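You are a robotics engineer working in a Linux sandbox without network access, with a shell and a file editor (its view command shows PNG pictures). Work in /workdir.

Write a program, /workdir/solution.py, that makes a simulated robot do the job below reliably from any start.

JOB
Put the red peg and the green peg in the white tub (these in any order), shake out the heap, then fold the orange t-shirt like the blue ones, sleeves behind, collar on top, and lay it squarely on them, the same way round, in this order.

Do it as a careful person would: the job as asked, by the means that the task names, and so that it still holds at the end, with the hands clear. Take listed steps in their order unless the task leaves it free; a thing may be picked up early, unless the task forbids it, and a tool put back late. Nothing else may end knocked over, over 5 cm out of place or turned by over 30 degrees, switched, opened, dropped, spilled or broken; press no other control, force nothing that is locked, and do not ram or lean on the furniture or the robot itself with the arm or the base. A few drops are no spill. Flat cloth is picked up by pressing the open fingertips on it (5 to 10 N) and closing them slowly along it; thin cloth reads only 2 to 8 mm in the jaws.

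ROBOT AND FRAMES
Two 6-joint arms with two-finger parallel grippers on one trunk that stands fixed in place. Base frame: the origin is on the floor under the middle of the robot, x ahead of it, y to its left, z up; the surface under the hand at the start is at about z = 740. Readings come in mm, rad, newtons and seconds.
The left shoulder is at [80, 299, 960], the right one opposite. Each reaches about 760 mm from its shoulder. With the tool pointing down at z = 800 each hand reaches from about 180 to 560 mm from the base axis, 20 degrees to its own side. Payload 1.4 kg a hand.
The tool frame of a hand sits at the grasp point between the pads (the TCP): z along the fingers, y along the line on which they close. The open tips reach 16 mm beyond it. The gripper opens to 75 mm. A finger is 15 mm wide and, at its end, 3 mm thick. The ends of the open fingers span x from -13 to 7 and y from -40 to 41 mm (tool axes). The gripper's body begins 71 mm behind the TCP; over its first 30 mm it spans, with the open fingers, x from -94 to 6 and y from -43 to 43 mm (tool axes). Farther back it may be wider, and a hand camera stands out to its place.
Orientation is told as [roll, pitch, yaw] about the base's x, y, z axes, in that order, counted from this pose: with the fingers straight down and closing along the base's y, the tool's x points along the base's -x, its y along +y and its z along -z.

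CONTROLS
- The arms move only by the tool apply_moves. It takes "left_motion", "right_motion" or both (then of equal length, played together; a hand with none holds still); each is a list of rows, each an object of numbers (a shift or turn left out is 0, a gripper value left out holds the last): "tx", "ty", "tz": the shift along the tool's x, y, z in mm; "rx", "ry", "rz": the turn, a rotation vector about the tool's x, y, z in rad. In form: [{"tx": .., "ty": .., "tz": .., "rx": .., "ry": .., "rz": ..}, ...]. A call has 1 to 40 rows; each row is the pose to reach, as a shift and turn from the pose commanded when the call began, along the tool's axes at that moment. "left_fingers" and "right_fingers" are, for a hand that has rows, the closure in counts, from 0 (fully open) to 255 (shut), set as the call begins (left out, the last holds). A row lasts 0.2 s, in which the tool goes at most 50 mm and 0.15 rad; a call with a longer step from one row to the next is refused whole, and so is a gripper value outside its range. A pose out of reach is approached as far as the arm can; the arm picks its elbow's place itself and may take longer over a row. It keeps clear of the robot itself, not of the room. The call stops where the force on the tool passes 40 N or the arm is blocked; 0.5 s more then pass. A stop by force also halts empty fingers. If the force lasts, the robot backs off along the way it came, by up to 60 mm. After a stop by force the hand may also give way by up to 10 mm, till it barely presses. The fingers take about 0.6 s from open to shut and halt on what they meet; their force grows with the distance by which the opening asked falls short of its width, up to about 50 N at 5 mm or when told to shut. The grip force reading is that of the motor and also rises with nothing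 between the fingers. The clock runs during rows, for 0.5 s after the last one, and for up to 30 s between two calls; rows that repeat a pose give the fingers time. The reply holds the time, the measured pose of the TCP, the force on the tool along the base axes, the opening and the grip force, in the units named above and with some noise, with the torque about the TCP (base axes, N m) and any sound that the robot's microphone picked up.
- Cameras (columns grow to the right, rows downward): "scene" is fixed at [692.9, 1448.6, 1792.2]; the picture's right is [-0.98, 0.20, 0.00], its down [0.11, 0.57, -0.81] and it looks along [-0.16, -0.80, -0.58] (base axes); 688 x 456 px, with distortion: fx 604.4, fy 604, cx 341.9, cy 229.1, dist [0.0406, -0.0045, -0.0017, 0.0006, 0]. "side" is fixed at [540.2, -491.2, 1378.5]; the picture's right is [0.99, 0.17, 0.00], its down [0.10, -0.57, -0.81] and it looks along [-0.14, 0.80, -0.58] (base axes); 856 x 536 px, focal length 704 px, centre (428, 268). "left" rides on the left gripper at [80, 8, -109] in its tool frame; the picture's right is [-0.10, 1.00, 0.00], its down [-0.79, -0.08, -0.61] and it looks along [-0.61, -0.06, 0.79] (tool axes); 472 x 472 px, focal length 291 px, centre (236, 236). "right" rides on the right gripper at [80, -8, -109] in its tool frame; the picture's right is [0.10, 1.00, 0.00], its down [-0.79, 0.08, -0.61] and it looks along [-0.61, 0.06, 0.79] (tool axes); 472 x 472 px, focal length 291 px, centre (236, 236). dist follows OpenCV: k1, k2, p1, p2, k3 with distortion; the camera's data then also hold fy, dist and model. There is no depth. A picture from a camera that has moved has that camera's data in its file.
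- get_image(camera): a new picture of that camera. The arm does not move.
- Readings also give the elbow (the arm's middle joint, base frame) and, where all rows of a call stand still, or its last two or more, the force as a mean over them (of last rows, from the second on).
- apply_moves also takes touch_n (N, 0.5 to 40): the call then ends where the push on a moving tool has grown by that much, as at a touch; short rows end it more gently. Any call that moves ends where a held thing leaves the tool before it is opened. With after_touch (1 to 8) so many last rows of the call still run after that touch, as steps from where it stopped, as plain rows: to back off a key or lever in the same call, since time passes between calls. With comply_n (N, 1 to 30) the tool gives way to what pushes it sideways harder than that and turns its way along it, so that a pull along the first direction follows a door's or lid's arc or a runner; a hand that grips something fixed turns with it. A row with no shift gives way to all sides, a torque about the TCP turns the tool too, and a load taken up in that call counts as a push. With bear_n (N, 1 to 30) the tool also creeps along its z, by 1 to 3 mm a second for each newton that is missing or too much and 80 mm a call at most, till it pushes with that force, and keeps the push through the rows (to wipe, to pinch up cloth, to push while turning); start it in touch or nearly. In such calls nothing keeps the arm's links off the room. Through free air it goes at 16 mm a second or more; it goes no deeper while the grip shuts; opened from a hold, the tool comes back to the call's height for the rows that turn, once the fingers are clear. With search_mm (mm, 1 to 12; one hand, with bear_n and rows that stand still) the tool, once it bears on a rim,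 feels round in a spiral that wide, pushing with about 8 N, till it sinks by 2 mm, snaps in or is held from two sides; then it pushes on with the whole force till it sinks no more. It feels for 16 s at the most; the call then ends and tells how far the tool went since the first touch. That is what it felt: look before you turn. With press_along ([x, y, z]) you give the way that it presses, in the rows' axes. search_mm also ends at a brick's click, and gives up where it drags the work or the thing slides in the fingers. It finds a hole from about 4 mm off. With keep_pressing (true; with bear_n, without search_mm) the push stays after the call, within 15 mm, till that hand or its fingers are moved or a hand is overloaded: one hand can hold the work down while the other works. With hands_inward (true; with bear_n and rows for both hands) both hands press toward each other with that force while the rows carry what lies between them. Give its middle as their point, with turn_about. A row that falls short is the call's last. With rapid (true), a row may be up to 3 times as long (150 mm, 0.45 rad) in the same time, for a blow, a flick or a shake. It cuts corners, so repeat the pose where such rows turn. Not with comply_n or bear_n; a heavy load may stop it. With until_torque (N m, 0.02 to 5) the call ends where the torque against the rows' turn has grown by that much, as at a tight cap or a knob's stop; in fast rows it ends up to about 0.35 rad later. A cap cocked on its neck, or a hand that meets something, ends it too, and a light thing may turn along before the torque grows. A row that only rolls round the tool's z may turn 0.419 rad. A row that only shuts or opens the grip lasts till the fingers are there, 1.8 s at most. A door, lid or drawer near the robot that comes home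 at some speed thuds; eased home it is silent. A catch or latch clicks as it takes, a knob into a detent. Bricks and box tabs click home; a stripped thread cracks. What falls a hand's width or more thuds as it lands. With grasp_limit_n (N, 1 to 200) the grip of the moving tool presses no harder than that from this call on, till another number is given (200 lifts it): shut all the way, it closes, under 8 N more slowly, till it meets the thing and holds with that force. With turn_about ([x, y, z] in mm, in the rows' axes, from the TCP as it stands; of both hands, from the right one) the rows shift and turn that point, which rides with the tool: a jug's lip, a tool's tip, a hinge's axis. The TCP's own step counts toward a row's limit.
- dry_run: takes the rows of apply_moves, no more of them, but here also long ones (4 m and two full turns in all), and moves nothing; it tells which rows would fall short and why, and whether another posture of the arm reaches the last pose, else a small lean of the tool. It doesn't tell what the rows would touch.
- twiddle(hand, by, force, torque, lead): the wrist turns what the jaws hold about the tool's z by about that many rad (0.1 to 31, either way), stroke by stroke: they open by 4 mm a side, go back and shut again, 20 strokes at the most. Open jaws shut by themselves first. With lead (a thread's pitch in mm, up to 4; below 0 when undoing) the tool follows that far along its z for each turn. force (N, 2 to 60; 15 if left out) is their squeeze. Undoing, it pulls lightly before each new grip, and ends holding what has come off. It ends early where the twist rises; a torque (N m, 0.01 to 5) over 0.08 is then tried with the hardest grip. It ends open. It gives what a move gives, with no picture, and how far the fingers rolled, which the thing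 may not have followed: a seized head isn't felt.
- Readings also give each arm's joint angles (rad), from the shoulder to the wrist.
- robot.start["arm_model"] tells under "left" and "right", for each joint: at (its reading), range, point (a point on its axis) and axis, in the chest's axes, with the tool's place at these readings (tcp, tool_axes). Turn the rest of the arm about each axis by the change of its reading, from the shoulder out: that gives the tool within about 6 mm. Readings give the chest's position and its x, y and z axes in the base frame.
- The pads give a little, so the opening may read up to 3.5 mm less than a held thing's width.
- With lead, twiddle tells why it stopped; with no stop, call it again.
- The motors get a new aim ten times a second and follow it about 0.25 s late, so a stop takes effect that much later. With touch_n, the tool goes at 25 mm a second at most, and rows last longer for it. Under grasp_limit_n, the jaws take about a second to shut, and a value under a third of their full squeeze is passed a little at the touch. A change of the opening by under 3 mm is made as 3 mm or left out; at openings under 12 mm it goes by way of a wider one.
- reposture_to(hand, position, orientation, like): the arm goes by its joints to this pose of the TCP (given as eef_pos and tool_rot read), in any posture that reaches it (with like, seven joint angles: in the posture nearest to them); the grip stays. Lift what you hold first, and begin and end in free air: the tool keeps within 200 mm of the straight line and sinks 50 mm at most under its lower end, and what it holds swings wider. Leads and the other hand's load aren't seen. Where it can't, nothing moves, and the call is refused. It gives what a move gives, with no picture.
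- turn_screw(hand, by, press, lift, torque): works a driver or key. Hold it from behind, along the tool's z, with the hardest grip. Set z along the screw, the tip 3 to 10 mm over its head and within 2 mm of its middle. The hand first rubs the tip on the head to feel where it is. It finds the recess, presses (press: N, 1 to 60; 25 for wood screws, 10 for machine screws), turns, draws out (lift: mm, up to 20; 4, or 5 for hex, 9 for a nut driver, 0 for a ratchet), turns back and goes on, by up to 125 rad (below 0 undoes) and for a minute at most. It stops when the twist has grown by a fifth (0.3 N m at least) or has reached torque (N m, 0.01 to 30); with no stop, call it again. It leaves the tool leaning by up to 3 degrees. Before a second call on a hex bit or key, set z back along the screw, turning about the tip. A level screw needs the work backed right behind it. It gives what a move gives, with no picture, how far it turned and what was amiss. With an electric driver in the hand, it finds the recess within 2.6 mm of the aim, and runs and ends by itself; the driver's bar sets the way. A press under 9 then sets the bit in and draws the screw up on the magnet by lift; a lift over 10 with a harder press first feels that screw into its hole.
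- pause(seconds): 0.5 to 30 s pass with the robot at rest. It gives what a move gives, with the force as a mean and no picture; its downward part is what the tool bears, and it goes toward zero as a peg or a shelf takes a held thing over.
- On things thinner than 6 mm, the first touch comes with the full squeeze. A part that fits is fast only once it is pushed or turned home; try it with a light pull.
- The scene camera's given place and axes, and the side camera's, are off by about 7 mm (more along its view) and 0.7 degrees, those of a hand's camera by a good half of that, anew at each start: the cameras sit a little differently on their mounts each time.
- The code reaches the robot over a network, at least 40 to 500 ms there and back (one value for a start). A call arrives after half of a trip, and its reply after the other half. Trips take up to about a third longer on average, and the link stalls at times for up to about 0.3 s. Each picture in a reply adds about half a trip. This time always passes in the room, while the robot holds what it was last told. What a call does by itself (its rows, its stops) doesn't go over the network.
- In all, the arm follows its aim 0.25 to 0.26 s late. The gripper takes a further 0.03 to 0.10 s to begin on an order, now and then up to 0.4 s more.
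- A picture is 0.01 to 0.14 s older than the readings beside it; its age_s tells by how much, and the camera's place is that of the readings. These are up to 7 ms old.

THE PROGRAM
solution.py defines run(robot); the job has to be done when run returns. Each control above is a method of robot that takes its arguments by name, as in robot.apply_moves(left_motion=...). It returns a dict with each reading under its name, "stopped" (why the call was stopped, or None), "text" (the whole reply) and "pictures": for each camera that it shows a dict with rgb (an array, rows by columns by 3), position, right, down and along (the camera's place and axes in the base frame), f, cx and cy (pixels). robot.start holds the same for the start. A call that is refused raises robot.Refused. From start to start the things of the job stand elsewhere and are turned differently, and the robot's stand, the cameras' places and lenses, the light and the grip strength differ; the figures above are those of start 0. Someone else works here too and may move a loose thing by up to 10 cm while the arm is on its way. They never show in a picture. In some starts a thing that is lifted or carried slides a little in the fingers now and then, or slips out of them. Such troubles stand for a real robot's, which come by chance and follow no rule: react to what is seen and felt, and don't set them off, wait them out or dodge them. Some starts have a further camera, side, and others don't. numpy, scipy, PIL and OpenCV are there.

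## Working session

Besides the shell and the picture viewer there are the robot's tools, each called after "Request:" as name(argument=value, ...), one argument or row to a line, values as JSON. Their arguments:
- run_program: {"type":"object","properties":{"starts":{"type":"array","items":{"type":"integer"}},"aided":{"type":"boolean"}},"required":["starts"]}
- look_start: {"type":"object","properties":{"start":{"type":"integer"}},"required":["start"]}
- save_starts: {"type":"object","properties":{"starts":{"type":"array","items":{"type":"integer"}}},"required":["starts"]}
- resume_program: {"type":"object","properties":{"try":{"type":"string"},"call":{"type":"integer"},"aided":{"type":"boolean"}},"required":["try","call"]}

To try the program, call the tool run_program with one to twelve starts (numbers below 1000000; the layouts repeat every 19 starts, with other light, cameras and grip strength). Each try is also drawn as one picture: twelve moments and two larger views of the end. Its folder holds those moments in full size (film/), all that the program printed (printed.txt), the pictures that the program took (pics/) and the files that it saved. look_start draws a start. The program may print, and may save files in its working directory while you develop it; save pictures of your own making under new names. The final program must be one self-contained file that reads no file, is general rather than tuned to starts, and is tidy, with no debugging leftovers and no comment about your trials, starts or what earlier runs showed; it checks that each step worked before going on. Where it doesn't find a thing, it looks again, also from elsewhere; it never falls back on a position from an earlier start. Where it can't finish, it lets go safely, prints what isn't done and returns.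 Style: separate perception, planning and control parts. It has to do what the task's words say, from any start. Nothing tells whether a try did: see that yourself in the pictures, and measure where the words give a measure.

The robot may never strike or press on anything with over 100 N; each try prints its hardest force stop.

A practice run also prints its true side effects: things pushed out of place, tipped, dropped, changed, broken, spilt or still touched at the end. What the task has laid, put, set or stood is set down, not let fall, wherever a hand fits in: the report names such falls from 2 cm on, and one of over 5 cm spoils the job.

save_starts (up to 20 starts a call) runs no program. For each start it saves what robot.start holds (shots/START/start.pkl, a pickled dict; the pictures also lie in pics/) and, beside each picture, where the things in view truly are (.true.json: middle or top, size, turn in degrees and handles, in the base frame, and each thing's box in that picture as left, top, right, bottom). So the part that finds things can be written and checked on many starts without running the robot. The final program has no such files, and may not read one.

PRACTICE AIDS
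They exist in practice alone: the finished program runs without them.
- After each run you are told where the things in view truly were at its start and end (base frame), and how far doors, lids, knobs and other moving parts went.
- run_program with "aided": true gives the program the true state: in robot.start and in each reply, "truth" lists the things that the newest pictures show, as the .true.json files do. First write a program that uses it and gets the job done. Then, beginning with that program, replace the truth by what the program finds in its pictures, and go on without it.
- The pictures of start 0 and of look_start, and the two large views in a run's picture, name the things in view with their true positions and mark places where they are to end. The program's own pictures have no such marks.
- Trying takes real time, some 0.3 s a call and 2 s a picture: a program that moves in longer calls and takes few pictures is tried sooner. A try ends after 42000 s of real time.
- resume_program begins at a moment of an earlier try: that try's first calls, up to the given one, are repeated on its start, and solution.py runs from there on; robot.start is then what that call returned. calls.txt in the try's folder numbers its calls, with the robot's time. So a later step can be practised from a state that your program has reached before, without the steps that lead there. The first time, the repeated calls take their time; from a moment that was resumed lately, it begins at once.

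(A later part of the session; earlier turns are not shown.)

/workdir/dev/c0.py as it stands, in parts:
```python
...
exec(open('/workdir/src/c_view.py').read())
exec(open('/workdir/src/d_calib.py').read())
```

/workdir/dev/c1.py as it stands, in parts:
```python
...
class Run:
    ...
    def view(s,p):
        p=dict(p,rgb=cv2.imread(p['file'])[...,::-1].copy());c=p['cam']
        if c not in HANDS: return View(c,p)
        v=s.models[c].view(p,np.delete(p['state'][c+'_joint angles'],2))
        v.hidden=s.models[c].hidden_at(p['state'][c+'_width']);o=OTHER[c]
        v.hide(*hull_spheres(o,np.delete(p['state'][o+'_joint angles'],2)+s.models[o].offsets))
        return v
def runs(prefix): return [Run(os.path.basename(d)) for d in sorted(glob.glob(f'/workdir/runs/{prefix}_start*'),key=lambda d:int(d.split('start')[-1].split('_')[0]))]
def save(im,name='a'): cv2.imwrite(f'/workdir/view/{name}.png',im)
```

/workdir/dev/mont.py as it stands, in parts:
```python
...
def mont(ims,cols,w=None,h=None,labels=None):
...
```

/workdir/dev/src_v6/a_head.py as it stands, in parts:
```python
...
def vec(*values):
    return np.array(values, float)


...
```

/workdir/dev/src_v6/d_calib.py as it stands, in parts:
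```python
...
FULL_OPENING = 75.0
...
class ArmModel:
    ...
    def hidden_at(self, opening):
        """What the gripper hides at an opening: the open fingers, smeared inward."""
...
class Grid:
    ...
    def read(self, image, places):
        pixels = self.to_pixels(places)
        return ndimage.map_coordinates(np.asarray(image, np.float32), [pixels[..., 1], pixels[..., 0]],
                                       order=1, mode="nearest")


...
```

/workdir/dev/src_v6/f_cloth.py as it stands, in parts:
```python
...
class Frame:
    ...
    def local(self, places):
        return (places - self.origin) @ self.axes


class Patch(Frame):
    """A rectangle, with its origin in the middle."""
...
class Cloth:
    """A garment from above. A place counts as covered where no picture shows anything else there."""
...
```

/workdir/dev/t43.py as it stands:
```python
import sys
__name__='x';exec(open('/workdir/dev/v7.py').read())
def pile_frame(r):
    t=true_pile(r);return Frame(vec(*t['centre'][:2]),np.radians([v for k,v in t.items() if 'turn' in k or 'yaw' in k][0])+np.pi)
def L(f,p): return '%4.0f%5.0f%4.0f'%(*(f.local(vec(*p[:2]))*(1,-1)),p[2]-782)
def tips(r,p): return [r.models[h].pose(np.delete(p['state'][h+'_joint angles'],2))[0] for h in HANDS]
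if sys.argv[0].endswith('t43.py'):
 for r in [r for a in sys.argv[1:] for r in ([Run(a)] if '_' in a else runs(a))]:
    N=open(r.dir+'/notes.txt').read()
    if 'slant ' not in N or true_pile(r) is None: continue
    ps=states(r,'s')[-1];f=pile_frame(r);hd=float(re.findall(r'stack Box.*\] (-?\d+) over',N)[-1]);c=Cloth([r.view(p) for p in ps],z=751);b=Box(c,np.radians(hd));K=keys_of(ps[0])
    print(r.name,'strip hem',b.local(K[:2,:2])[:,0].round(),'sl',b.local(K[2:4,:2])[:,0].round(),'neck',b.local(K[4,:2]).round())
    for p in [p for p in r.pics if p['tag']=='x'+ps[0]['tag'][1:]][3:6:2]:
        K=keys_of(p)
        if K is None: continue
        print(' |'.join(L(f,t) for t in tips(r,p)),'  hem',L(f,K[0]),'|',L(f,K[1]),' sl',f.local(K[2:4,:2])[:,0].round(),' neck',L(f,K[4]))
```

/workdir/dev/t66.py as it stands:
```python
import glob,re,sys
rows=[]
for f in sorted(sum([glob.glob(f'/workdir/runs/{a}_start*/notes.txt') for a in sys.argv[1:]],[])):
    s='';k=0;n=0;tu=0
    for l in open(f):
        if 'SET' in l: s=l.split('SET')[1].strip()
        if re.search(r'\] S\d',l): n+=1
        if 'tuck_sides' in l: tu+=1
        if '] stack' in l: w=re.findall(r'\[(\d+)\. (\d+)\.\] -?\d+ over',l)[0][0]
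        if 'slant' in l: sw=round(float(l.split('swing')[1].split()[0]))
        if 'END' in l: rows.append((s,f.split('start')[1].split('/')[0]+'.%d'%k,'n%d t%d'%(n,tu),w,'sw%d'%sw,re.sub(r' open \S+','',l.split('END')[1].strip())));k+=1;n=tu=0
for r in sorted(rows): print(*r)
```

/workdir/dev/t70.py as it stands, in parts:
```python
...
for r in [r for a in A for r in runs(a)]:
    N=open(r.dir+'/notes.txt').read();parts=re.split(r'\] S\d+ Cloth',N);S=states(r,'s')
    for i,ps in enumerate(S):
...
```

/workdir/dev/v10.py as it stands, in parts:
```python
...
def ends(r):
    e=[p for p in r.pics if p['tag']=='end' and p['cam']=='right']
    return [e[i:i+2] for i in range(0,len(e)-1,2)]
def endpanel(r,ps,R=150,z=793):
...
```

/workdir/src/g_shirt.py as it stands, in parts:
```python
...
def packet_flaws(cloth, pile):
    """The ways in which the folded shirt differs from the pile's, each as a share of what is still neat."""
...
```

```bash
cd /workdir && grep -B3 -A1 "TROUBLE pinch" runs/040_*/notes.txt | cut -c1-170 | sed 's#runs/040_start##; s#/notes.txt##' | head -90; cat src/m_paths.py
```

```text
102-[73 114s 16m] lay {l,r}
102-[79 130s 20m] S3 Cloth(1138 sun)
102-[79 130s 20m] lay_again Cloth(1138 sun) Lay([ 373. -193.] -8 m0.17)
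102:[81 138s 21m] TROUBLE pinch the cloth is not between the fingers 2.4 0.0
102-[81 138s 21m] put_down
--
125-[222 507s 98m] lay {l,r}
125-[228 518s 101m] S17 Cloth(689)
125-[228 518s 101m] lay_again Cloth(689) Lay([ 438. -213.] 45 m0.20)
125:[230 524s 102m] TROUBLE pinch the cloth is not between the fingers 0.0 3.6
125-[230 524s 102m] put_down
125-[235 531s 103m] S18 Cloth(702)
125-[235 531s 103m] lay_again Cloth(702) Lay([ 448. -204.] 47 m0.17)
125:[237 538s 103m] TROUBLE pinch the cloth is not between the fingers 0.0 2.9
125-[237 538s 103m] put_down
--
81-[140 299s 60m] lay {l,r}
81-[146 310s 64m] S9 Cloth(687 sun)
81-[146 310s 64m] lay_again Cloth(687 sun) Lay([ 129. -261.] -34 m0.16)
81:[148 318s 65m] TROUBLE pinch the cloth is not between the fingers 0.0 2.0
81-[148 318s 65m] put_down
--
84-[63 99s 11m] lay {l,r}
84-[69 110s 15m] S2 Cloth(992)
84-[69 110s 15m] lay_again Cloth(992) Lay([163. -10.] -96 m0.09)
84:[71 119s 17m] TROUBLE pinch the cloth is not between the fingers 1.0 3.3
84-[71 119s 17m] put_down
--
84-[137 307s 60m] lay {l,r}
84-[143 319s 64m] S9 Cloth(681 sun)
84-[143 319s 64m] lay_again Cloth(681 sun) Lay([ 419. -228.] 44 m0.16)
84:[145 328s 65m] TROUBLE pinch the cloth is not between the fingers 0.0 2.5
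84-[145 328s 65m] put_down
84-[150 335s 66m] S10 Cloth(681 sun)
84-[150 335s 66m] lay_again Cloth(681 sun) Lay([ 420. -229.] 44 m0.15)
84:[152 344s 67m] TROUBLE pinch the cloth is not between the fingers 0.0 2.5
84-[152 344s 67m] put_down
--
85-[251 600s 99m] S19 Cloth(720 sun)
85-[251 600s 99m] stack Box([483.  42.] [186. 431.] -38 over 14 fill 0.90)
85-[251 600s 99m] slant 0 swing 0.0 half 67 l 0/30/0 32/89/-0 32/89/-0 -11/30/40 r 0/-15/0 -63/-50/12 -55/-61/6 -11/-15/40
85:[253 607s 100m] TROUBLE pinch the cloth is not between the fingers 0.5 5.8
85-[253 607s 100m] put_down
--
90-[136 294s 59m] lay {l,r}
90-[142 305s 63m] S9 Cloth(680 sun)
90-[142 305s 63m] lay_again Cloth(680 sun) Lay([ 167. -239.] -29 m0.15)
90:[144 313s 64m] TROUBLE pinch the cloth is not between the fingers 0.0 3.0
90-[144 313s 64m] put_down
90-[149 321s 65m] S10 Cloth(672 sun)
90-[149 321s 65m] lay_again Cloth(672 sun) Lay([ 170. -237.] -29 m0.14)
90:[151 329s 66m] TROUBLE pinch the cloth is not between the fingers 0.0 2.1
90-[151 329s 66m] put_down
--
93-[144 340s 61m] lay {l,r}
93-[158 368s 67m] S12 Cloth(200)
93-[158 368s 67m] shake_out Cloth(200)
93:[160 373s 67m] TROUBLE pinch the cloth is not between the fingers 75.0 0.0
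93-[160 373s 67m] put_down
93-[165 381s 67m] S13 Cloth(420)
93-[165 381s 67m] lay_again Cloth(420) Lay([568. 135.] 59 m0.59)
93-[166 384s 67m] left hand out of reach, approached as far as the arm can: row 10 (row 10: the arm would meet the other arm; short by 82.0 mm and
93:[166 384s 67m] TROUBLE pinch a move fell short 44.0 44.0
93-[166 384s 67m] put_down
--
93-[240 590s 95m] lay {l,r}
93-[246 602s 98m] S20 Cloth(711)
93-[246 602s 98m] lay_again Cloth(711) Lay([ 79. -49.] -96 m0.15)
93:[248 610s 98m] TROUBLE pinch the cloth is not between the fingers 0.6 2.2
93-[248 610s 98m] put_down


# ---------------------------------------------------------------- planning: postures and paths
KEEP_OUT = np.array([[[-100, -442, 780], [217, 442, 920]], [[-100, -45, 858], [45, 45, 2000]],
                     [[880, -2000, 0], [2000, 2000, 2500]], [[-2000, -2000, 0], [2000, -668, 2500]],
                     [[550, -2000, 1480], [2000, 2000, 2500]]], float)
HAND_CORNERS = np.array([[x, side * y, z] for x, y, z in ((-94, 43, -71), (-15, 62, -55), (108, 25, -98))
                         for side in (-1, 1)], float)
ARM_GAP, THING_HEIGHT = 8.0, 45.0
LEANS = np.radians(np.arange(-60.0, 106.0, 7.5))
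ROW_TIME, ROW_SHIFT, ROW_TURN, RAPID_LOAD = 0.2, 49.0, 0.147, 2.75
QUICK, STEADY, GENTLE = 450.0, 250.0, 110.0


class Trouble(Exception):
    """A step could not be planned or did not go as planned."""


class Goal:
    """A place for the fingertips or, with an offset (tool axes), for that point of the hand.

    The jaws close along the heading jaw, within slack. The fingers point by tilt toward that heading, within sway, and
    had best lean about it by lean. The hand is then rolled about that heading and twisted about its fingers.
    Care is how much it matters that the joints keep off their stops."""

    def __init__(self, point, jaw, slack=0.0, tilt=0.0, sway=0.0, lean=0.0, roll=0.0, twist=0.0,
                 offset=(0, 0, 0), care=1.0):
        self.point, self.offset, self.lean, self.roll, self.twist = vec(*point), vec(*offset), lean, roll, twist
        self.jaw, self.slack, self.tilt, self.sway, self.care = jaw, slack, tilt, sway, care


def room_gap(hand, q):
    """The least distance from the arm to the trunk, the walls and the shelf."""
    centres, radii = hull_spheres(hand, q)
    centres = centres[..., 4:, None, :]
    outside = np.maximum(np.maximum(KEEP_OUT[:, 0] - centres, centres - KEEP_OUT[:, 1]), 0)
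    return (np.linalg.norm(outside, axis=-1).min(-1) - radii[4:]).min(-1)


def floor_gap(model, q, things=()):
    """The least height of the gripper's body and camera over the table, or over things (middle, radius) on it."""
    tip, axes = model.pose(q)
    corners = tip[..., None, :] + (HAND_CORNERS - TIP) @ np.swapaxes(axes, -1, -2)
    heights = corners[..., 2] - TABLE_Z
    for middle, radius in things:
        heights = heights - THING_HEIGHT * (np.linalg.norm(corners[..., :2] - middle, axis=-1) < radius)
    return heights.min(-1)


def natural_jaw(hand, point):
    return heading_of(vec(*point[:2]) - BASE[hand][:2]) + np.pi / 2


def spread_over(limit, step):
    return np.linspace(-limit, limit, 2 * int(np.ceil(limit / step)) + 1)


def postures(model, goal, flip, things):
    """Postures that reach a goal, with costs that favour upright ones with room around them."""
    choices = np.meshgrid(spread_over(goal.slack, 0.2), LEANS, spread_over(goal.sway, 0.25))
    slack, lean, sway = (values.ravel() for values in choices)
    axes = attitude(goal.jaw + flip + slack, lean, goal.tilt * np.cos(flip) + sway)
    axes = turn(-goal.roll * vec(*toward(goal.jaw), 0)) @ axes @ rot(2, -goal.twist)
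    q = model.joints(goal.point - axes @ goal.offset, axes)
    room = joint_room(q)
    cost = 2 * slack ** 2 + 0.6 * (lean - goal.lean * np.cos(flip)) ** 2 + 1.5 * sway ** 2
    cost += goal.care * (8 * np.maximum(0.12 - room, 0) ** 2 + 0.5 * np.maximum(0.75 - q[:, 2], 0) ** 2)
    q, cost = q[room > 0.025], cost[room > 0.025]
    gap = np.minimum(room_gap(model.hand, q), room_gap(model.hand, q + model.offsets))
    gap = np.minimum(gap, floor_gap(model, q, things) - 6)
    cost += (np.maximum(16 - gap, 0) / 25) ** 2
    return q[gap > 3], cost[gap > 3]


def true_gap(models, left, right):
    """The gap between the arms, as they read and as they truly stand."""
    return np.minimum(arm_gap(left, right), arm_gap(left + models["left"].offsets, right + models["right"].offsets))


def best_pair(models, choices, before):
    """The cheapest pair of postures in which, and on the way to which, the arms stay clear of each other."""
    kept = {}
    for hand, (q, cost) in choices.items():
        if before is not None:
            changes = (q - before[hand])[:, 3:]
            untwisted = np.abs(changes[:, 2]) < 2.0
            q, cost = q[untwisted], (cost + 0.25 * (changes ** 2).sum(1))[untwisted]
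        order = np.argsort(cost)[:130]
        kept[hand] = q[order], cost[order]
    (left, left_cost), (right, right_cost) = kept["left"], kept["right"]
    total = left_cost[:, None] + right_cost
    for some in np.split(np.argsort(total, axis=None), [12, 200, 1000, 3000, 6000])[:5]:
        i, j = np.divmod(some, max(len(right), 1))
        clear = np.flatnonzero(arm_gap(left[i], right[j]) > ARM_GAP)[:150]
        for share in (1.0,) if before is None else (1.0, 0.67, 0.33):
            pair = [q if before is None else before[hand] + share * (q - before[hand])
                    for hand, q in zip(HANDS, (left[i[clear]], right[j[clear]]))]
            in_room = np.minimum(room_gap("left", pair[0]), room_gap("right", pair[1])) > -2
            clear = clear[in_room & (true_gap(models, *pair) > ARM_GAP * (1 if share == 1 else 0.4))]
        if len(clear):
            return {"left": left[i[clear[0]]], "right": right[j[clear[0]]]}, total.flat[some[clear[0]]]
    return None, np.inf


def plan(models, start, goals, holding=False, things=()):
    """Postures for each hand's goals, and their cost. Either jaw may lead, unless the hands are holding."""
    flips = {hand: (0.0, np.pi) for hand in goals}
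    for hand in goals if holding else ():
        flips[hand] = (np.pi * (models[hand].pose(start[hand])[1][:2, 1] @ toward(goals[hand][0].jaw) < 0),)
    known = functools.cache(lambda hand, index, flip: postures(models[hand], goals[hand][index], flip, things))
    count = min(len(own) for own in goals.values())
    best, least = None, np.inf
    for choice in itertools.product(*flips.values()):
        pairs, total = [start if holding else None], 0.0
        while len(pairs) <= count and total < least:
            choices = {hand: (start[hand][None], np.zeros(1)) for hand in HANDS}
            choices.update({hand: known(hand, len(pairs) - 1, flip) for hand, flip in zip(flips, choice)})
            pair, cost = best_pair(models, choices, pairs[-1])
            pairs, total = pairs + [pair], total + cost / count
        if total < least:
            best, least = {hand: np.array([pair[hand] for pair in pairs[1:]]) for hand in goals}, total
    return best, least


def part_of(steps, start, stop=None):
    return {hand: q[start:stop] for hand, q in steps.items()}


def row_load(hand, q):
    """The longest step between rows, as a share of what a plain row may take."""
    tcp, axes = forward(hand, q)
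    turns = rotvec_of(np.swapaxes(axes[:-1], -1, -2) @ axes[1:])
    return max(np.linalg.norm(np.diff(tcp, axis=0), axis=1).max() / ROW_SHIFT,
               np.linalg.norm(turns, axis=1).max() / ROW_TURN)


class Path:
    """Joint angles of both arms, row by row, and the rows in which the hands press down or pull apart."""

    def __init__(self, models, start):
        self.models = models
        self.rows = {hand: np.array([start[hand]]) for hand in HANDS}
        self.presses = {hand: {} for hand in HANDS}
        self.pulls = {0: 0.0}

    def through(self, steps, speed, straight=True, ease=True, rows=0):
        """Goes on through the postures, at a speed or in so many rows; with straight, along the lines between them."""
        count = max(len(q) for q in steps.values())
        keys = {hand: np.vstack([q[-1], steps.get(hand, [q[-1]] * count)]) for hand, q in self.rows.items()}
        tips = {hand: self.models[hand].pose(q)[0] for hand, q in keys.items()}
        legs = np.max([np.maximum(np.linalg.norm(np.diff(tips[hand], axis=0), axis=1),
                                  speed / 1.8 * np.abs(np.diff(keys[hand], axis=0)).max(1)) for hand in HANDS], 0)
        marks = np.r_[0, np.cumsum(legs + 1e-3)]
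        for number in itertools.count(rows or int(np.ceil(marks[-1] / speed / ROW_TIME))):
            time = np.linspace(0, 1, number + 1)
            way = marks[-1] * (time - ease * 0.1 * np.sin(2 * np.pi * time))
            added = {hand: blend(way, marks, keys[hand]) for hand in HANDS}
            if straight:
                added = self.straightened(added, {hand: blend(way, marks, tips[hand]) for hand in steps})
            if number > 80 or all(row_load(hand, q) < RAPID_LOAD for hand, q in added.items()):
                self.rows = {hand: np.vstack([self.rows[hand], q[1:]]) for hand, q in added.items()}
                return self

    def straightened(self, rows, tips):
        """Rows with the fingertips at the given points, save for giving way to the trunk and to each other."""
        for _ in range(3):
            rows = {**rows, **{hand: self.bent(hand, rows[hand], points) for hand, points in tips.items()}}
            crowding = np.maximum(2 - true_gap(self.models, rows["left"], rows["right"]), 0)
            nearness = {hand: np.maximum(1 - room_gap(hand, rows[hand]), 0) for hand in tips}
            if not crowding.any() and not np.any(list(nearness.values())):
                break
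            wrists = {hand: links(hand, q)[0][3] for hand, q in rows.items()}
            for hand in tips:
                apart = (wrists[hand] - wrists[OTHER[hand]]) * (1, 1, 0)
                tips[hand] += 0.6 * crowding[:, None] * apart / np.linalg.norm(apart, axis=1, keepdims=True)
                tips[hand][:, 0] += nearness[hand]
        return rows

    def bent(self, hand, q, tips):
        """The postures, changed a little so that the fingertips are at the given points."""
        ease = vec(1, 1, 1, 0.3, 0.3, 0)
        low, high = np.minimum(JOINT_LOW + 0.02, q.min(0)), np.maximum(JOINT_HIGH - 0.02, q.max(0))
        for _ in range(5):
            slopes = self.models[hand].slopes(q) * ease[:, None]
            miss = tips - self.models[hand].pose(q)[0]
            pull = np.linalg.solve(np.swapaxes(slopes, 1, 2) @ slopes + 300 * np.eye(3), miss[..., None])
            q = np.clip(q + ease * (slopes @ pull)[..., 0], low, high)
        return q

    def wait(self, number):
        self.rows = {hand: np.vstack([rows] + [rows[-1]] * number) for hand, rows in self.rows.items()}
        return self

    def press(self, hands, newtons, number):
        """Stays in place and presses. The push grows a little, as still rows would wait for the fingers."""
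        for hand in hands:
            self.presses[hand].update({len(self.rows[hand]) + i: newtons + 0.1 * (i + 1) for i in range(number)})
        return self.wait(number)

    def pull(self, newtons):
        """The hands pull apart with this force by the present row."""
        self.pulls[len(self.rows["left"]) - 1] = newtons
        return self

    def force(self, hand, index):
        here, there = (self.models[name].pose(self.rows[name][index])[0] for name in (hand, OTHER[hand]))
        pull = np.interp(index, list(self.pulls), list(self.pulls.values()))
        return pull * unit(here - there) - self.presses[hand].get(index, 0.0) * UP

    def crowding(self, way):
        """How much nearer than wanted a way (stops, hands, joints) comes to the room, the table or the other arm."""
        rows = np.vstack([np.linspace(a, b, 16) for a, b in itertools.pairwise(way)])
        gaps = [(true_gap(self.models, rows[:, 0], rows[:, 1]), 12)]
        for index, (hand, model) in enumerate(self.models.items()):
            q = rows[:, index]
            gaps += [(room_gap(hand, q), 10), (np.minimum(model.pose(q)[0][:, 2] - TABLE_Z, floor_gap(model, q)), 60)]
        return sum(max(min(wanted, gap[0] - 2, gap[-1] - 2) - gap.min(), 0) for gap, wanted in gaps)

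    @staticmethod
    def ways(here, there):
        """The direct way, one arm after the other, and then ever wider detours."""
        moving = np.abs(there - here).max(1, keepdims=True) > 1e-6
        yield np.array([here, there])
        yield np.array([here, [here[0], there[1]], there])
        yield np.array([here, [there[0], here[1]], there])
        chance = np.random.default_rng(0)
        for width in np.linspace(0.3, 1.5, 150):
            stops = here + np.sort(chance.random((2, 2, 1)), axis=0) * (there - here)
            detour = chance.normal((-0.1, -0.1, -0.15, 0, 0, 0), (0.15, 0.15, 0.2, 0.2, 0.25, 0.3), (2, 6))
            stops = np.where(moving, np.clip(stops + width * detour, JOINT_LOW + 0.03, JOINT_HIGH - 0.03), stops)
            yield np.array([here, *stops, there])

    def travel(self, steps, speed=QUICK):
        """Goes to the first of the postures through free air, by the first way that is clear."""
        here = np.array([self.rows[hand][-1] for hand in HANDS])
        there = np.array([steps[hand][0] if hand in steps else self.rows[hand][-1] for hand in HANDS])
        best, least = None, 10.0
        for way in self.ways(here, there):
            crowding = self.crowding(way)
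            if crowding < least:
                best, least = way, crowding
            if least == 0:
                break
        if best is None:
            raise Trouble("no clear way for the arms")
        return self.through({hand: best[1:, HANDS.index(hand)] for hand in steps}, speed, straight=False)
```

```bash
cd /workdir && cat dev/v10.py && python3 dev/v10.py 040 115 125 107 && python3 dev/t66.py 036 | grep -E " (96|106|87|88)\." | cut -c1-200
```

```text
import sys
_m10=__name__;__name__='x';exec(open('/workdir/dev/t43.py').read())
def ends(r):
    e=[p for p in r.pics if p['tag']=='end' and p['cam']=='right']
    return [e[i:i+2] for i in range(0,len(e)-1,2)]
def endpanel(r,ps,R=150,z=793):
    f=pile_frame(r);u=np.arange(-R,R,1.0);pts=f.place(np.dstack(np.meshgrid(u,u)));P=np.dstack([pts,np.full(pts.shape[:2],z)])
    V=[r.view(p) for p in ps];im=V[1].sample(V[1].rgb,P);m=V[1].sample(V[1].hidden,P)>0.1;im[m]=V[0].sample(V[0].rgb,P)[m]
    im=im[...,::-1].astype(np.uint8).copy()
    cv2.rectangle(im,(int(R-94.5),int(R-114.5)),(int(R+94.5),int(R+114.5)),(0,255,0),1)
    for t in ps[1]['truth'] or []:
        if 'orange' in t['name']:
            for c in f.local(np.array(t['corners'])[:,:2]): cv2.circle(im,(c+R).astype(int).tolist(),3,(255,255,255),-1)
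            cv2.circle(im,(f.local(np.array(t['neck'][:2]))+R).astype(int).tolist(),3,(255,0,255),-1)
    return im
if _m10=='__main__':
    ims=[];lab=[]
    for r in runs(sys.argv[1]):
        if sys.argv[2:] and r.name[9:] not in sys.argv[2:]: continue
        for i,ps in enumerate(ends(r)): ims.append(endpanel(r,ps));lab.append(f'{r.name[9:]}.{i}')
    save(mont(ims,7,235,235,lab))
0.45 174 106.2 n5 t1 162 sw144 e0.70 s0.42 o1.11 c1.01 m0.00 f0.36 h1.27 | u 106 -97 f 94 -118 top 47 cuffs 50 hem 89 neck 15
0.45 174 87.1 n8 t1 168 sw140 e0.63 s0.44 o0.51 c0.71 m0.12 f0.38 h0.73 | u 103 -68 f 107 -116 top 40 cuffs 85 hem 94 neck 6
0.45 174 88.0 n4 t1 162 sw145 e0.22 s0.40 o0.30 c0.76 m0.66 f0.39 h0.90 | u 86 -79 f 105 -107 top 44 cuffs 83 hem 119 neck -7
0.45 174 96.0 n5 t1 170 sw145 e0.30 s0.17 o0.35 c0.89 m0.06 f0.36 h1.11 | u 110 -81 f 94 -115 top 47 cuffs 52 hem 111 neck 13
0.45 181 106.0 n4 t1 179 sw128 e0.86 s0.42 o0.62 c0.86 m0.36 f0.42 h1.24 | u 106 -84 f 96 -125 top 48 cuffs 84 hem 129 neck 12
0.45 181 88.2 n6 t1 164 sw145 e0.28 s0.10 o0.35 c0.86 m0.12 f0.42 h0.90 | u 104 -84 f 107 -104 top 44 cuffs 30 hem 56 neck 15
0.45 181 96.2 n5 t1 166 sw145 e0.86 s0.39 o0.28 c1.32 m0.24 f0.45 h1.58 | u 107 -72 f 78 -113 top 58 cuffs 77 hem 80 neck 13
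0.62 174 106.1 n8 t1 173 sw140 e0.68 s1.02 o0.67 c0.89 m0.48 f0.39 h1.26 | u 102 -108 f 92 -123 top 47 cuffs 30 hem 138 neck -11
0.62 174 87.0 n4 t1 177 sw128 e0.54 s0.50 o0.36 c0.71 m0.06 f0.37 h0.75 | u 110 -76 f 117 -113 top 40 cuffs 54 hem 116 neck 20
0.62 181 106.3 n4 t1 173 sw136 e0.44 s0.32 o0.63 c0.79 m0.54 f0.44 h1.21 | u 92 -91 f 99 -118 top 47 cuffs 26 hem 103 neck -25
0.62 181 87.2 n9 t2 165 sw140 e0.71 s0.57 o1.36 c1.03 m0.00 f0.41 h0.77 | u 98 -100 f 103 -119 top 40 cuffs 59 hem 96 neck -23
0.62 181 88.1 n11 t1 175 sw145 e0.27 s0.22 o0.30 c0.83 m0.48 f0.41 h0.93 | u 92 -85 f 98 -107 top 45 cuffs 20 hem 69 neck -7
0.62 181 96.1 n10 t1 177 sw145 e0.33 s0.27 o0.41 c0.92 m1.02 f0.37 h1.16 | u 100 -83 f 102 -103 top 51 cuffs 24 hem 108 neck -14
```

View /workdir/view/a.png

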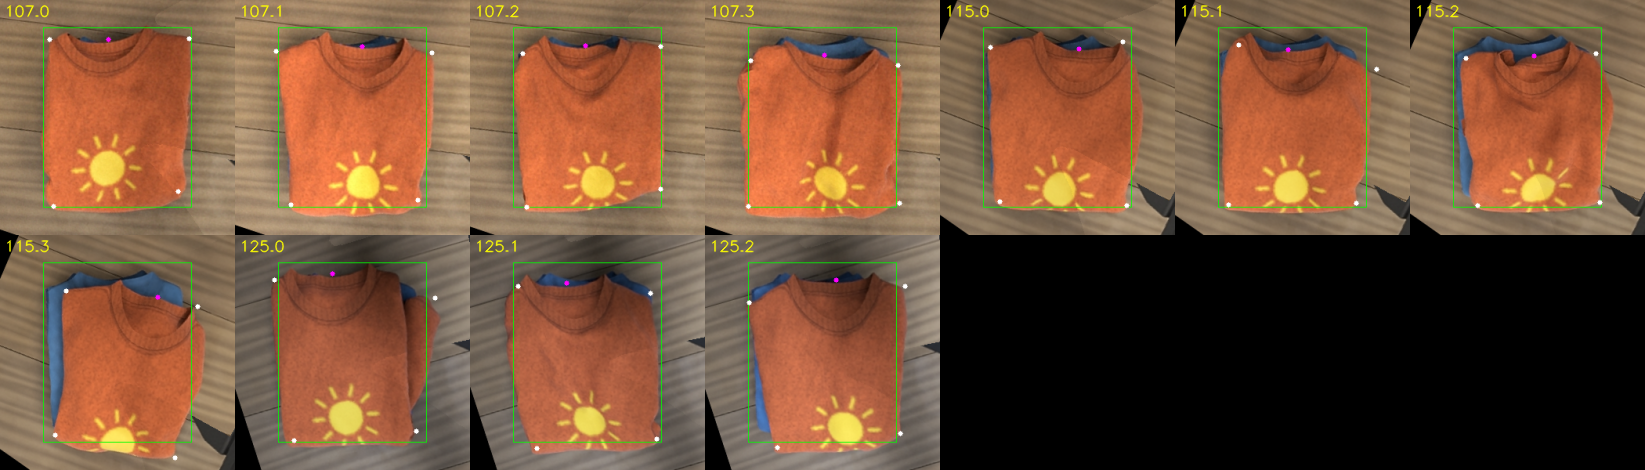

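```bash
cd /workdir && cat dev/t43.py | head -60; cat > dev/v13.py <<'E'
import sys
__name__='y';exec(open('/workdir/dev/v10.py').read())
ims=[];lab=[]
for r in runs(sys.argv[1]):
    if sys.argv[2:] and r.name[9:] not in sys.argv[2:]: continue
    for i,ps in enumerate(ends(r)):
        im=endpanel(r,ps);f=pile_frame(r)
        c=Cloth([r.view(p) for p in ps],z=793)
        cv2.polylines(im,[(f.local(c.outline)+150).astype(np.int32)],True,(255,255,0),1)
        uv=f.local(c.outline);lo,hi=np.percentile(uv,[1,99],axis=0)
        ims.append(im);lab.append(f'{r.name[9:]}.{i} %.2f'%(c.area/np.prod(hi-lo)))
save(mont(ims,7,235,235,lab))
E
python3 dev/v13.py 040 115 125 107 91
```

```text
import sys
__name__='x';exec(open('/workdir/dev/v7.py').read())
def pile_frame(r):
    t=true_pile(r);return Frame(vec(*t['centre'][:2]),np.radians([v for k,v in t.items() if 'turn' in k or 'yaw' in k][0])+np.pi)
def L(f,p): return '%4.0f%5.0f%4.0f'%(*(f.local(vec(*p[:2]))*(1,-1)),p[2]-782)
def tips(r,p): return [r.models[h].pose(np.delete(p['state'][h+'_joint angles'],2))[0] for h in HANDS]
if sys.argv[0].endswith('t43.py'):
 for r in [r for a in sys.argv[1:] for r in ([Run(a)] if '_' in a else runs(a))]:
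    N=open(r.dir+'/notes.txt').read()
    if 'slant ' not in N or true_pile(r) is None: continue
    ps=states(r,'s')[-1];f=pile_frame(r);hd=float(re.findall(r'stack Box.*\] (-?\d+) over',N)[-1]);c=Cloth([r.view(p) for p in ps],z=751);b=Box(c,np.radians(hd));K=keys_of(ps[0])
    print(r.name,'strip hem',b.local(K[:2,:2])[:,0].round(),'sl',b.local(K[2:4,:2])[:,0].round(),'neck',b.local(K[4,:2]).round())
    for p in [p for p in r.pics if p['tag']=='x'+ps[0]['tag'][1:]][3:6:2]:
        K=keys_of(p)
        if K is None: continue
        print(' |'.join(L(f,t) for t in tips(r,p)),'  hem',L(f,K[0]),'|',L(f,K[1]),' sl',f.local(K[2:4,:2])[:,0].round(),' neck',L(f,K[4]))
```

View /workdir/view/a.png

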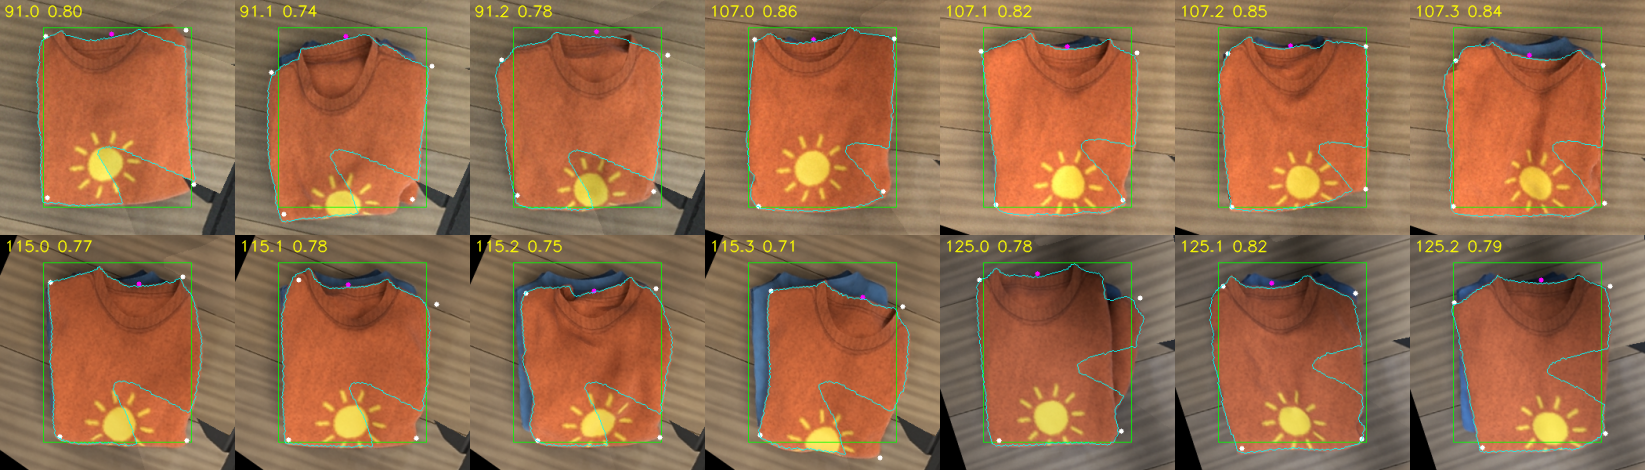

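```bash
cd /workdir && cat src/c_view.py && sed -n 1,150p src/d_calib.py
```

```text
# ---------------------------------------------------------------- perception: pictures
TABLE_Z = 740.0


def disc(radius):
    return cv2.getStructuringElement(cv2.MORPH_ELLIPSE, (2 * radius + 1, 2 * radius + 1))


def grow(mask, radius):
    return cv2.dilate(mask.astype(np.uint8), disc(radius)) > 0


def shrink(mask, radius):
    return cv2.erode(mask.astype(np.uint8), disc(radius)) > 0


def blur(image, sigma):
    return cv2.GaussianBlur(image.astype(np.float32), (0, 0), sigma)


def blobs(mask, least=1):
    """The connected parts of a mask, largest first."""
    _, labels, stats, _ = cv2.connectedComponentsWithStats(mask.astype(np.uint8))
    order = np.argsort(-stats[1:, cv2.CC_STAT_AREA])[:12] + 1
    return [labels == i for i in order if stats[i, cv2.CC_STAT_AREA] >= least]


def pixels_of(mask):
    return np.argwhere(mask)[:, ::-1].astype(float)


def log_ratios(rgb):
    return -np.diff(np.log(rgb + 4.0), axis=-1)


class View:
    """A picture with its camera. The rows of axes are the picture's right, down and along."""

    def __init__(self, camera, picture):
        self.camera = camera
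        self.rgb = np.asarray(picture["rgb"], np.uint8)
        self.position = np.array(picture["position"], float)
        u, _, vt = np.linalg.svd(np.array([picture[k] for k in ("right", "down", "along")], float))
        self.axes = u @ vt
        self.focal = vec(picture["f"], picture.get("fy", picture["f"]))
        self.centre = vec(picture["cx"], picture["cy"]) - 0.5
        self.dist = None if picture.get("dist") is None else np.array(picture["dist"], float)
        self.hidden, self.cast = np.zeros(self.rgb.shape[:2], bool), np.zeros(2)

    def project(self, points):
        local = (np.asarray(points) - self.position) @ self.axes.T
        xy = local[..., :2] / np.maximum(local[..., 2:], 1e-3)
        if self.dist is not None:
            k1, k2, p1, p2, k3 = self.dist[:5]
            x, y = np.clip(xy[..., 0], -3, 3), np.clip(xy[..., 1], -3, 3)
            r2 = np.minimum(x * x + y * y, 1.5)
            gain = 1 + r2 * (k1 + r2 * (k2 + r2 * k3))
            xy = np.stack([x * gain + 2 * p1 * x * y + p2 * (r2 + 2 * x * x),
                           y * gain + p1 * (r2 + 2 * y * y) + 2 * p2 * x * y], -1)
        return np.clip(xy * self.focal + self.centre, -1e4, 1e4)

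    def local_rays(self, pixels):
        xy = (np.asarray(pixels, float) - self.centre) / self.focal
        if self.dist is not None:
            xy = cv2.undistortPoints(xy.reshape(-1, 1, 2), np.eye(3), self.dist).reshape(xy.shape)
        return np.concatenate([xy, np.ones_like(xy[..., :1])], -1)

    def on_level(self, pixels, z):
        rays = self.local_rays(pixels) @ self.axes
        return self.position + rays * ((z - self.position[2]) / np.minimum(rays[..., 2:], -1e-3))

    def sample(self, image, points):
        """The values of a picture-sized array where a 2-d array of points shows."""
        uv = self.project(points).astype(np.float32)
        return cv2.remap(image.astype(np.float32), uv[..., 0], uv[..., 1], cv2.INTER_LINEAR)

    def hide(self, centres, radii):
        """Marks as hidden what lies behind some spheres."""
        mask = self.hidden.astype(np.uint8)
        depths = (centres - self.position) @ self.axes[2]
        for pixel, radius, depth in zip(self.project(centres), radii, depths):
            if depth > 2 * radius:
                cv2.circle(mask, pixel.astype(int).tolist(), int(self.focal[0] * radius / depth), 1, -1)
        self.hidden = mask > 0

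    def colours(self):
        return Colours(self.rgb, self.cast)


class Colours:
    """Colour classes from log ratios of the channels, less the camera's cast. Dark and overexposed pixels are not clear."""

    def __init__(self, rgb, cast):
        smooth = blur(rgb, 0.8)
        tinted = np.clip((252 - smooth.min(-1, keepdims=True)) / 25, 0, 1)
        rg, gb = np.moveaxis(log_ratios(smooth) - tinted * cast, -1, 0)
        self.rg, self.gb, self.light = rg, gb, smooth.max(-1)
        lit = self.light > 28
        self.red = (rg > 0.55) & (gb < 0.42 * rg) & lit
        self.orange = (rg > np.interp(smooth[..., 1], (100, 170), (0.41, 0.28))) & (gb > 0.3 * rg) & lit
        self.yellow = (gb > 0.25 + np.maximum(rg, 0)) & (rg > -0.09) & (self.light > 60)
        self.clear = (self.light > 25) & ~((smooth[..., 0] > 240) & (rg > 0.08))
        self.green = ndimage.binary_propagation((rg < -0.3) & (gb > 0.46) & lit, mask=(rg < -0.25) & (gb > 0.33) & lit)
        self.blue = (rg < -0.16) & (gb < -0.12) & (self.light > 15)
        self.wood = (rg > 0.05) & (rg < 0.33) & (gb > 0.11) & (gb < 0.48) & (self.light > 45)
        self.grey = (np.abs(rg) < 0.14) & (np.abs(gb) < 0.14)


# ---------------------------------------------------------------- perception: where the hands truly are
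FULL_OPENING = 75.0
TIP = vec(1.0, 0.0, 14.5)
GRIPPER_TINT = vec(0.015, 0.035)
SEEN_TIP, SEEN_TIP_SPAN = vec(6.0, 0.0, 14.5), 78.6
CAMERA_PLACE = {"left": vec(80.8, 6.9, -109.6), "right": vec(80.9, -7.9, -109.2)}
CAMERA_AXES = {hand: Rotation.from_matrix([[-0.0976 * s, 0.9952, 0.0], [-0.7868, -0.0772 * s, -0.6124],
                                           [-0.6094, -0.0596 * s, 0.7906]]).as_matrix() for hand, s in SIDE.items()}


class ArmModel:
    """What lies between an arm's readings and its true pose: joint offsets, a shift and the camera's seat."""

    def __init__(self, hand):
        self.hand = hand
        self.offsets = np.zeros(6)
        self.shift = np.zeros(3)
        self.camera_place = CAMERA_PLACE[hand]
        self.hidden, self.cast = None, np.zeros(2)

    def pose(self, q):
        tcp, axes = forward(self.hand, q + self.offsets)
        return tcp + self.shift + axes @ TIP, axes

    def slopes(self, q):
        """How far the fingertips go for each joint's turn."""
        points = self.pose(q[..., None, :] + np.vstack([np.zeros(6), 1e-5 * np.eye(6)]))[0]
        return (points[..., 1:, :] - points[..., :1, :]) * 1e5

    def joints(self, tip, axes):
        return inverse(self.hand, tip - self.shift - axes @ TIP, axes) - self.offsets

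    def camera_pose(self, q):
        tcp, axes = forward(self.hand, q + self.offsets)
        return tcp + self.shift + axes @ self.camera_place, CAMERA_AXES[self.hand] @ np.swapaxes(axes, -1, -2)

    def view(self, picture, q):
        view = View(self.hand, picture)
        axes = view.axes.T @ CAMERA_AXES[self.hand]
        exact = inverse(self.hand, view.position - axes @ CAMERA_PLACE[self.hand], axes)
        view.joints = exact if np.abs(exact - q).max() < 0.2 else q
        self.correct(view)
        return view

    def correct(self, view, play=0.0):
        view.position, view.axes = self.camera_pose(view.joints + play)
        if self.hidden is not None:
            view.hidden, view.cast = self.hidden, self.cast

    def hidden_at(self, opening):
        """What the gripper hides at an opening: the open fingers, smeared inward."""
        hidden = self.hidden.copy()
        for share in np.linspace(0, 1 - opening / FULL_OPENING, 13)[1:] if opening < FULL_OPENING - 2 else ():
            for side, half in ((1, np.s_[:, :236]), (-1, np.s_[:, 236:])):
                shear = np.array([[1, 0.25 * side * share, 26 * side * share], [0, 1, -8 * share]])
                hidden[half] |= cv2.warpAffine(self.hidden[half].astype(np.uint8), shear, hidden[half].shape[::-1]) > 0
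        return hidden

    def find_cast(self, views):
        """The camera's colour cast shows on the gripper's grey body."""
        self.cast = np.median([log_ratios(view.rgb[354:420, 120:360].mean((0, 1))) for view in views], 0) - GRIPPER_TINT

    def find_fingers(self, views):
        """The open fingers are what stays dark in all pictures; their tips tell where the camera sits."""
        light = np.percentile([view.rgb.max(-1) for view in views], 75, axis=0)
        level = (np.median(light[170:260, 200:270]) + np.percentile(light[230:300, 90:380], 12)) / 2
        dark = grow(shrink(light < level, 1), 1)
        dark[:165] = False
        dark[345:] = True
        dark = np.maximum.accumulate(blobs(dark)[0], axis=0)
        self.hidden = grow(dark, 3)
        tips = []
        for column in (110, 270):
            finger = pixels_of(dark[:, column:column + 90])
            top = finger[:, 1].min()
            tips.append((finger[finger[:, 1] <= top + 2, 0].mean() + column, top))
        rays = views[0].local_rays(tips) @ CAMERA_AXES[self.hand]
        rays /= rays[:, 2:]
        place = SEEN_TIP - rays.mean(0) * SEEN_TIP_SPAN / (rays[1, 1] - rays[0, 1])
        if np.linalg.norm(place - CAMERA_PLACE[self.hand]) < 22:
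            self.camera_place = place


class Grid:
    """A level raster seen from above: rows run toward the robot, columns to its right."""

    def __init__(self, x_range, y_range, step, z):
        self.step, self.corner = step, vec(x_range[1], y_range[1])
        x, y = np.meshgrid(np.arange(x_range[1], x_range[0], -step), np.arange(y_range[1], y_range[0], -step),
                           indexing="ij")
        self.points = np.stack([x, y, np.full(x.shape, z)], -1).astype(np.float32)
        self.shape = x.shape

    def to_table(self, pixels):
        return self.corner - np.asarray(pixels, float)[..., ::-1] * self.step

    def to_pixels(self, places):
        return ((self.corner - np.asarray(places, float)[..., :2]) / self.step)[..., ::-1]

    def fill(self, polygon):
        mask = np.zeros(self.shape, np.uint8)
        return cv2.fillPoly(mask, [np.round(self.to_pixels(polygon) * 16).astype(np.int32)], 1, shift=4) > 0

    def read(self, image, places):
        pixels = self.to_pixels(places)
        return ndimage.map_coordinates(np.asarray(image, np.float32), [pixels[..., 1], pixels[..., 0]],
                                       order=1, mode="nearest")


def outline_of(mask):
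    contours = cv2.findContours(mask.astype(np.uint8), cv2.RETR_EXTERNAL, cv2.CHAIN_APPROX_NONE)[0]
    return max(contours, key=cv2.contourArea)[:, 0].astype(float)


def whole_things(view, mask, z, areas):
    """Convex outlines, on the level z, of the parts of a mask that show whole and have an area in the range."""
    rim = grow(view.hidden, 2)
    rim[:2] = rim[-2:] = rim[:, :2] = rim[:, -2:] = True
    found = []
    for part in blobs(shrink(grow(mask, 2), 2) & ~view.hidden, 15):
        hull = cv2.convexHull(view.on_level(outline_of(part), z)[:, :2].astype(np.float32))[:, 0]
        x, y = hull.mean(0)
        if not (part & rim).any() and areas[0] < cv2.contourArea(hull) < areas[1] and 170 < x < 760 and abs(y) < 620:
            found.append(hull)
    return found


class Calibration:
    """Fits both arm models so that all hand pictures agree, first on the things, then on the table's grain."""

    OFFSET_SPREAD = vec(0.004, 0.003, 0.003, 0.06, 0.06, 0.06)
    PLAY_SPREAD = vec(0.003, 0.0015, 0.0015, 0.003, 0.003, 0.003)
    TIP_SPREAD = 6.0
    PATCH = 20

    def __init__(self, models, views):
        self.models, self.views = models, views
        self.play = np.zeros((len(views), 6))
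        self.grid = Grid((150, 820), (-560, 450), 2.0, TABLE_Z)

    def run(self):
        """Returns the share of grain patches that agree in the end."""
        for hand, model in self.models.items():
            own = [view for view in self.views if view.camera == hand]
            model.find_cast(own)
            model.find_fingers(own)
        self.place_views()
        things = []
```

```bash
cd /workdir && cat > dev/v14.py <<'E'
import sys
__name__='y';exec(open('/workdir/dev/v10.py').read())
ims=[];lab=[]
for r in runs('040'):
    if r.name[9:] not in ('115','91','125','82'): continue
    ps=ends(r)[0]
    for p in ps:
        v=r.view(p);m=r.models['right'];im=v.rgb[...,::-1].copy()
        share=1-p['state']['right_width']/75
        hidden=np.zeros_like(m.hidden)
        for side, half in ((1, np.s_[:, :236]), (-1, np.s_[:, 236:])):
            shear = np.array([[1, 0.25 * side * share, 26 * side * share], [0, 1, -8 * share]])
            hidden[half] |= cv2.warpAffine(m.hidden[half].astype(np.uint8), shear, hidden[half].shape[::-1]) > 0
        cv2.drawContours(im,cv2.findContours(hidden.astype(np.uint8),cv2.RETR_LIST,cv2.CHAIN_APPROX_NONE)[0],-1,(0,255,0),1)
        ims.append(im);lab.append(r.name[9:]+' %.0f'%p['state']['right_width'])
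save(mont(ims,4,400,400,lab))
E
python3 dev/v14.py
```

```text
(no output)
```

View /workdir/view/a.png

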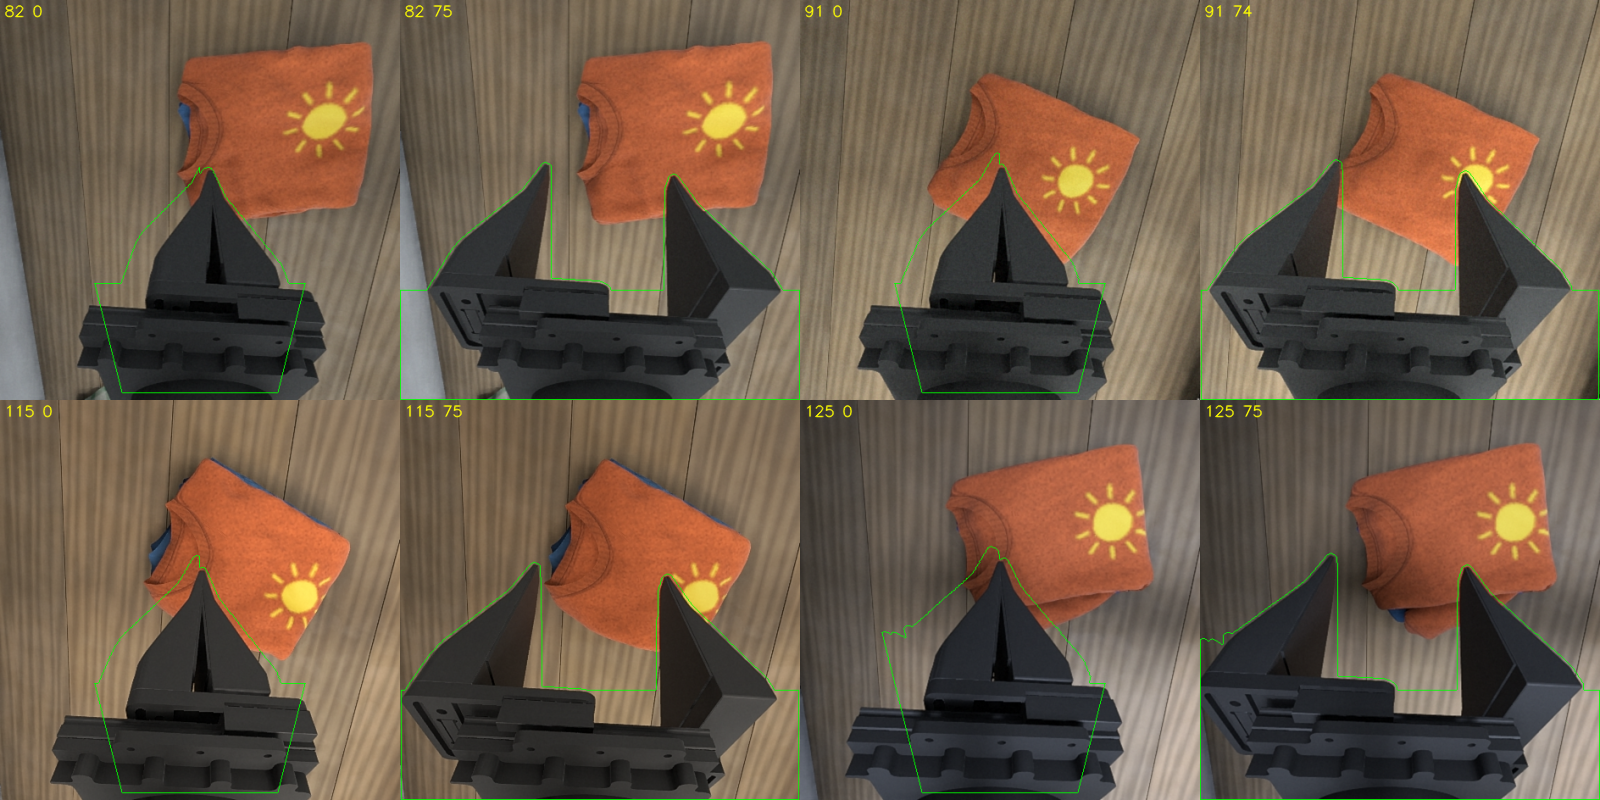

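```bash
cd /workdir && cp -r src dev/src_v7 && cat dev/ed.py && python3 - <<'E'
exec(open('/workdir/dev/ed.py').read())
import re
p='/workdir/src/d_calib.py';s=open(p).read()
a=s.index('    def hidden_at');b=s.index('    def find_cast')
s=s[:a]+'''    def hidden_at(self, opening):
        """What the gripper hides at an opening: its body, and the open fingers moved inward."""
        hidden = self.hidden & (np.arange(len(self.hidden)) > 325)[:, None]
        for share in np.clip(1 - opening / FULL_OPENING, 0, 1) * vec(0.92, 1.0, 1.08):
            for side, half in ((1, np.s_[:, :236]), (-1, np.s_[:, 236:])):
                shear = np.array([[1, 0.25 * side * share, 26 * side * share], [0, 1, -8 * share]])
                hidden[half] |= cv2.warpAffine(self.hidden[half].astype(np.uint8), shear, hidden[half].shape[::-1]) > 0
        return hidden

'''+s[b:]
open(p,'w').write(s)
E
cat > dev/v13.py <<'E'
import sys
__name__='y';exec(open('/workdir/dev/v10.py').read())
ims=[];lab=[];sc=[]
for r in runs(sys.argv[1]):
    if sys.argv[2:] and r.name[9:] not in sys.argv[2:]: continue
    for i,ps in enumerate(ends(r)):
        im=endpanel(r,ps);f=pile_frame(r)
        c=Cloth([r.view(p) for p in ps],z=793)
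        cv2.polylines(im,[(f.local(c.outline)+150).astype(np.int32)],True,(255,255,0),1)
        F=packet_flaws(c,Patch(f.origin,f.angle,vec(189,229)))
        cv2.putText(im,' '.join('%s%.0f'%(k[0],100*v) for k,v in F.items() if k!='front'),(2,295),0,0.55,(255,255,255),2)
        ims.append(im);lab.append(f'{r.name[9:]}.{i}');sc.append(F['corners'])
o=np.argsort(sc)
save(mont([ims[i] for i in o],8,215,215,[lab[i] for i in o]))
E
python3 dev/v13.py 040
```

```text
def sub(f,*pairs):
    p='/workdir/'+f;s=open(p).read()
    for a,b in zip(pairs[::2],pairs[1::2]):
        assert s.count(a)==1,(f,s.count(a),a)
        s=s.replace(a,b)
    open(p,'w').write(s)
def between(f,a,b,new):
    p='/workdir/'+f;s=open(p).read();i=s.index(a);j=s.index(b,i+1) if b else len(s)
    open(p,'w').write(s[:i]+new+s[j:])
```

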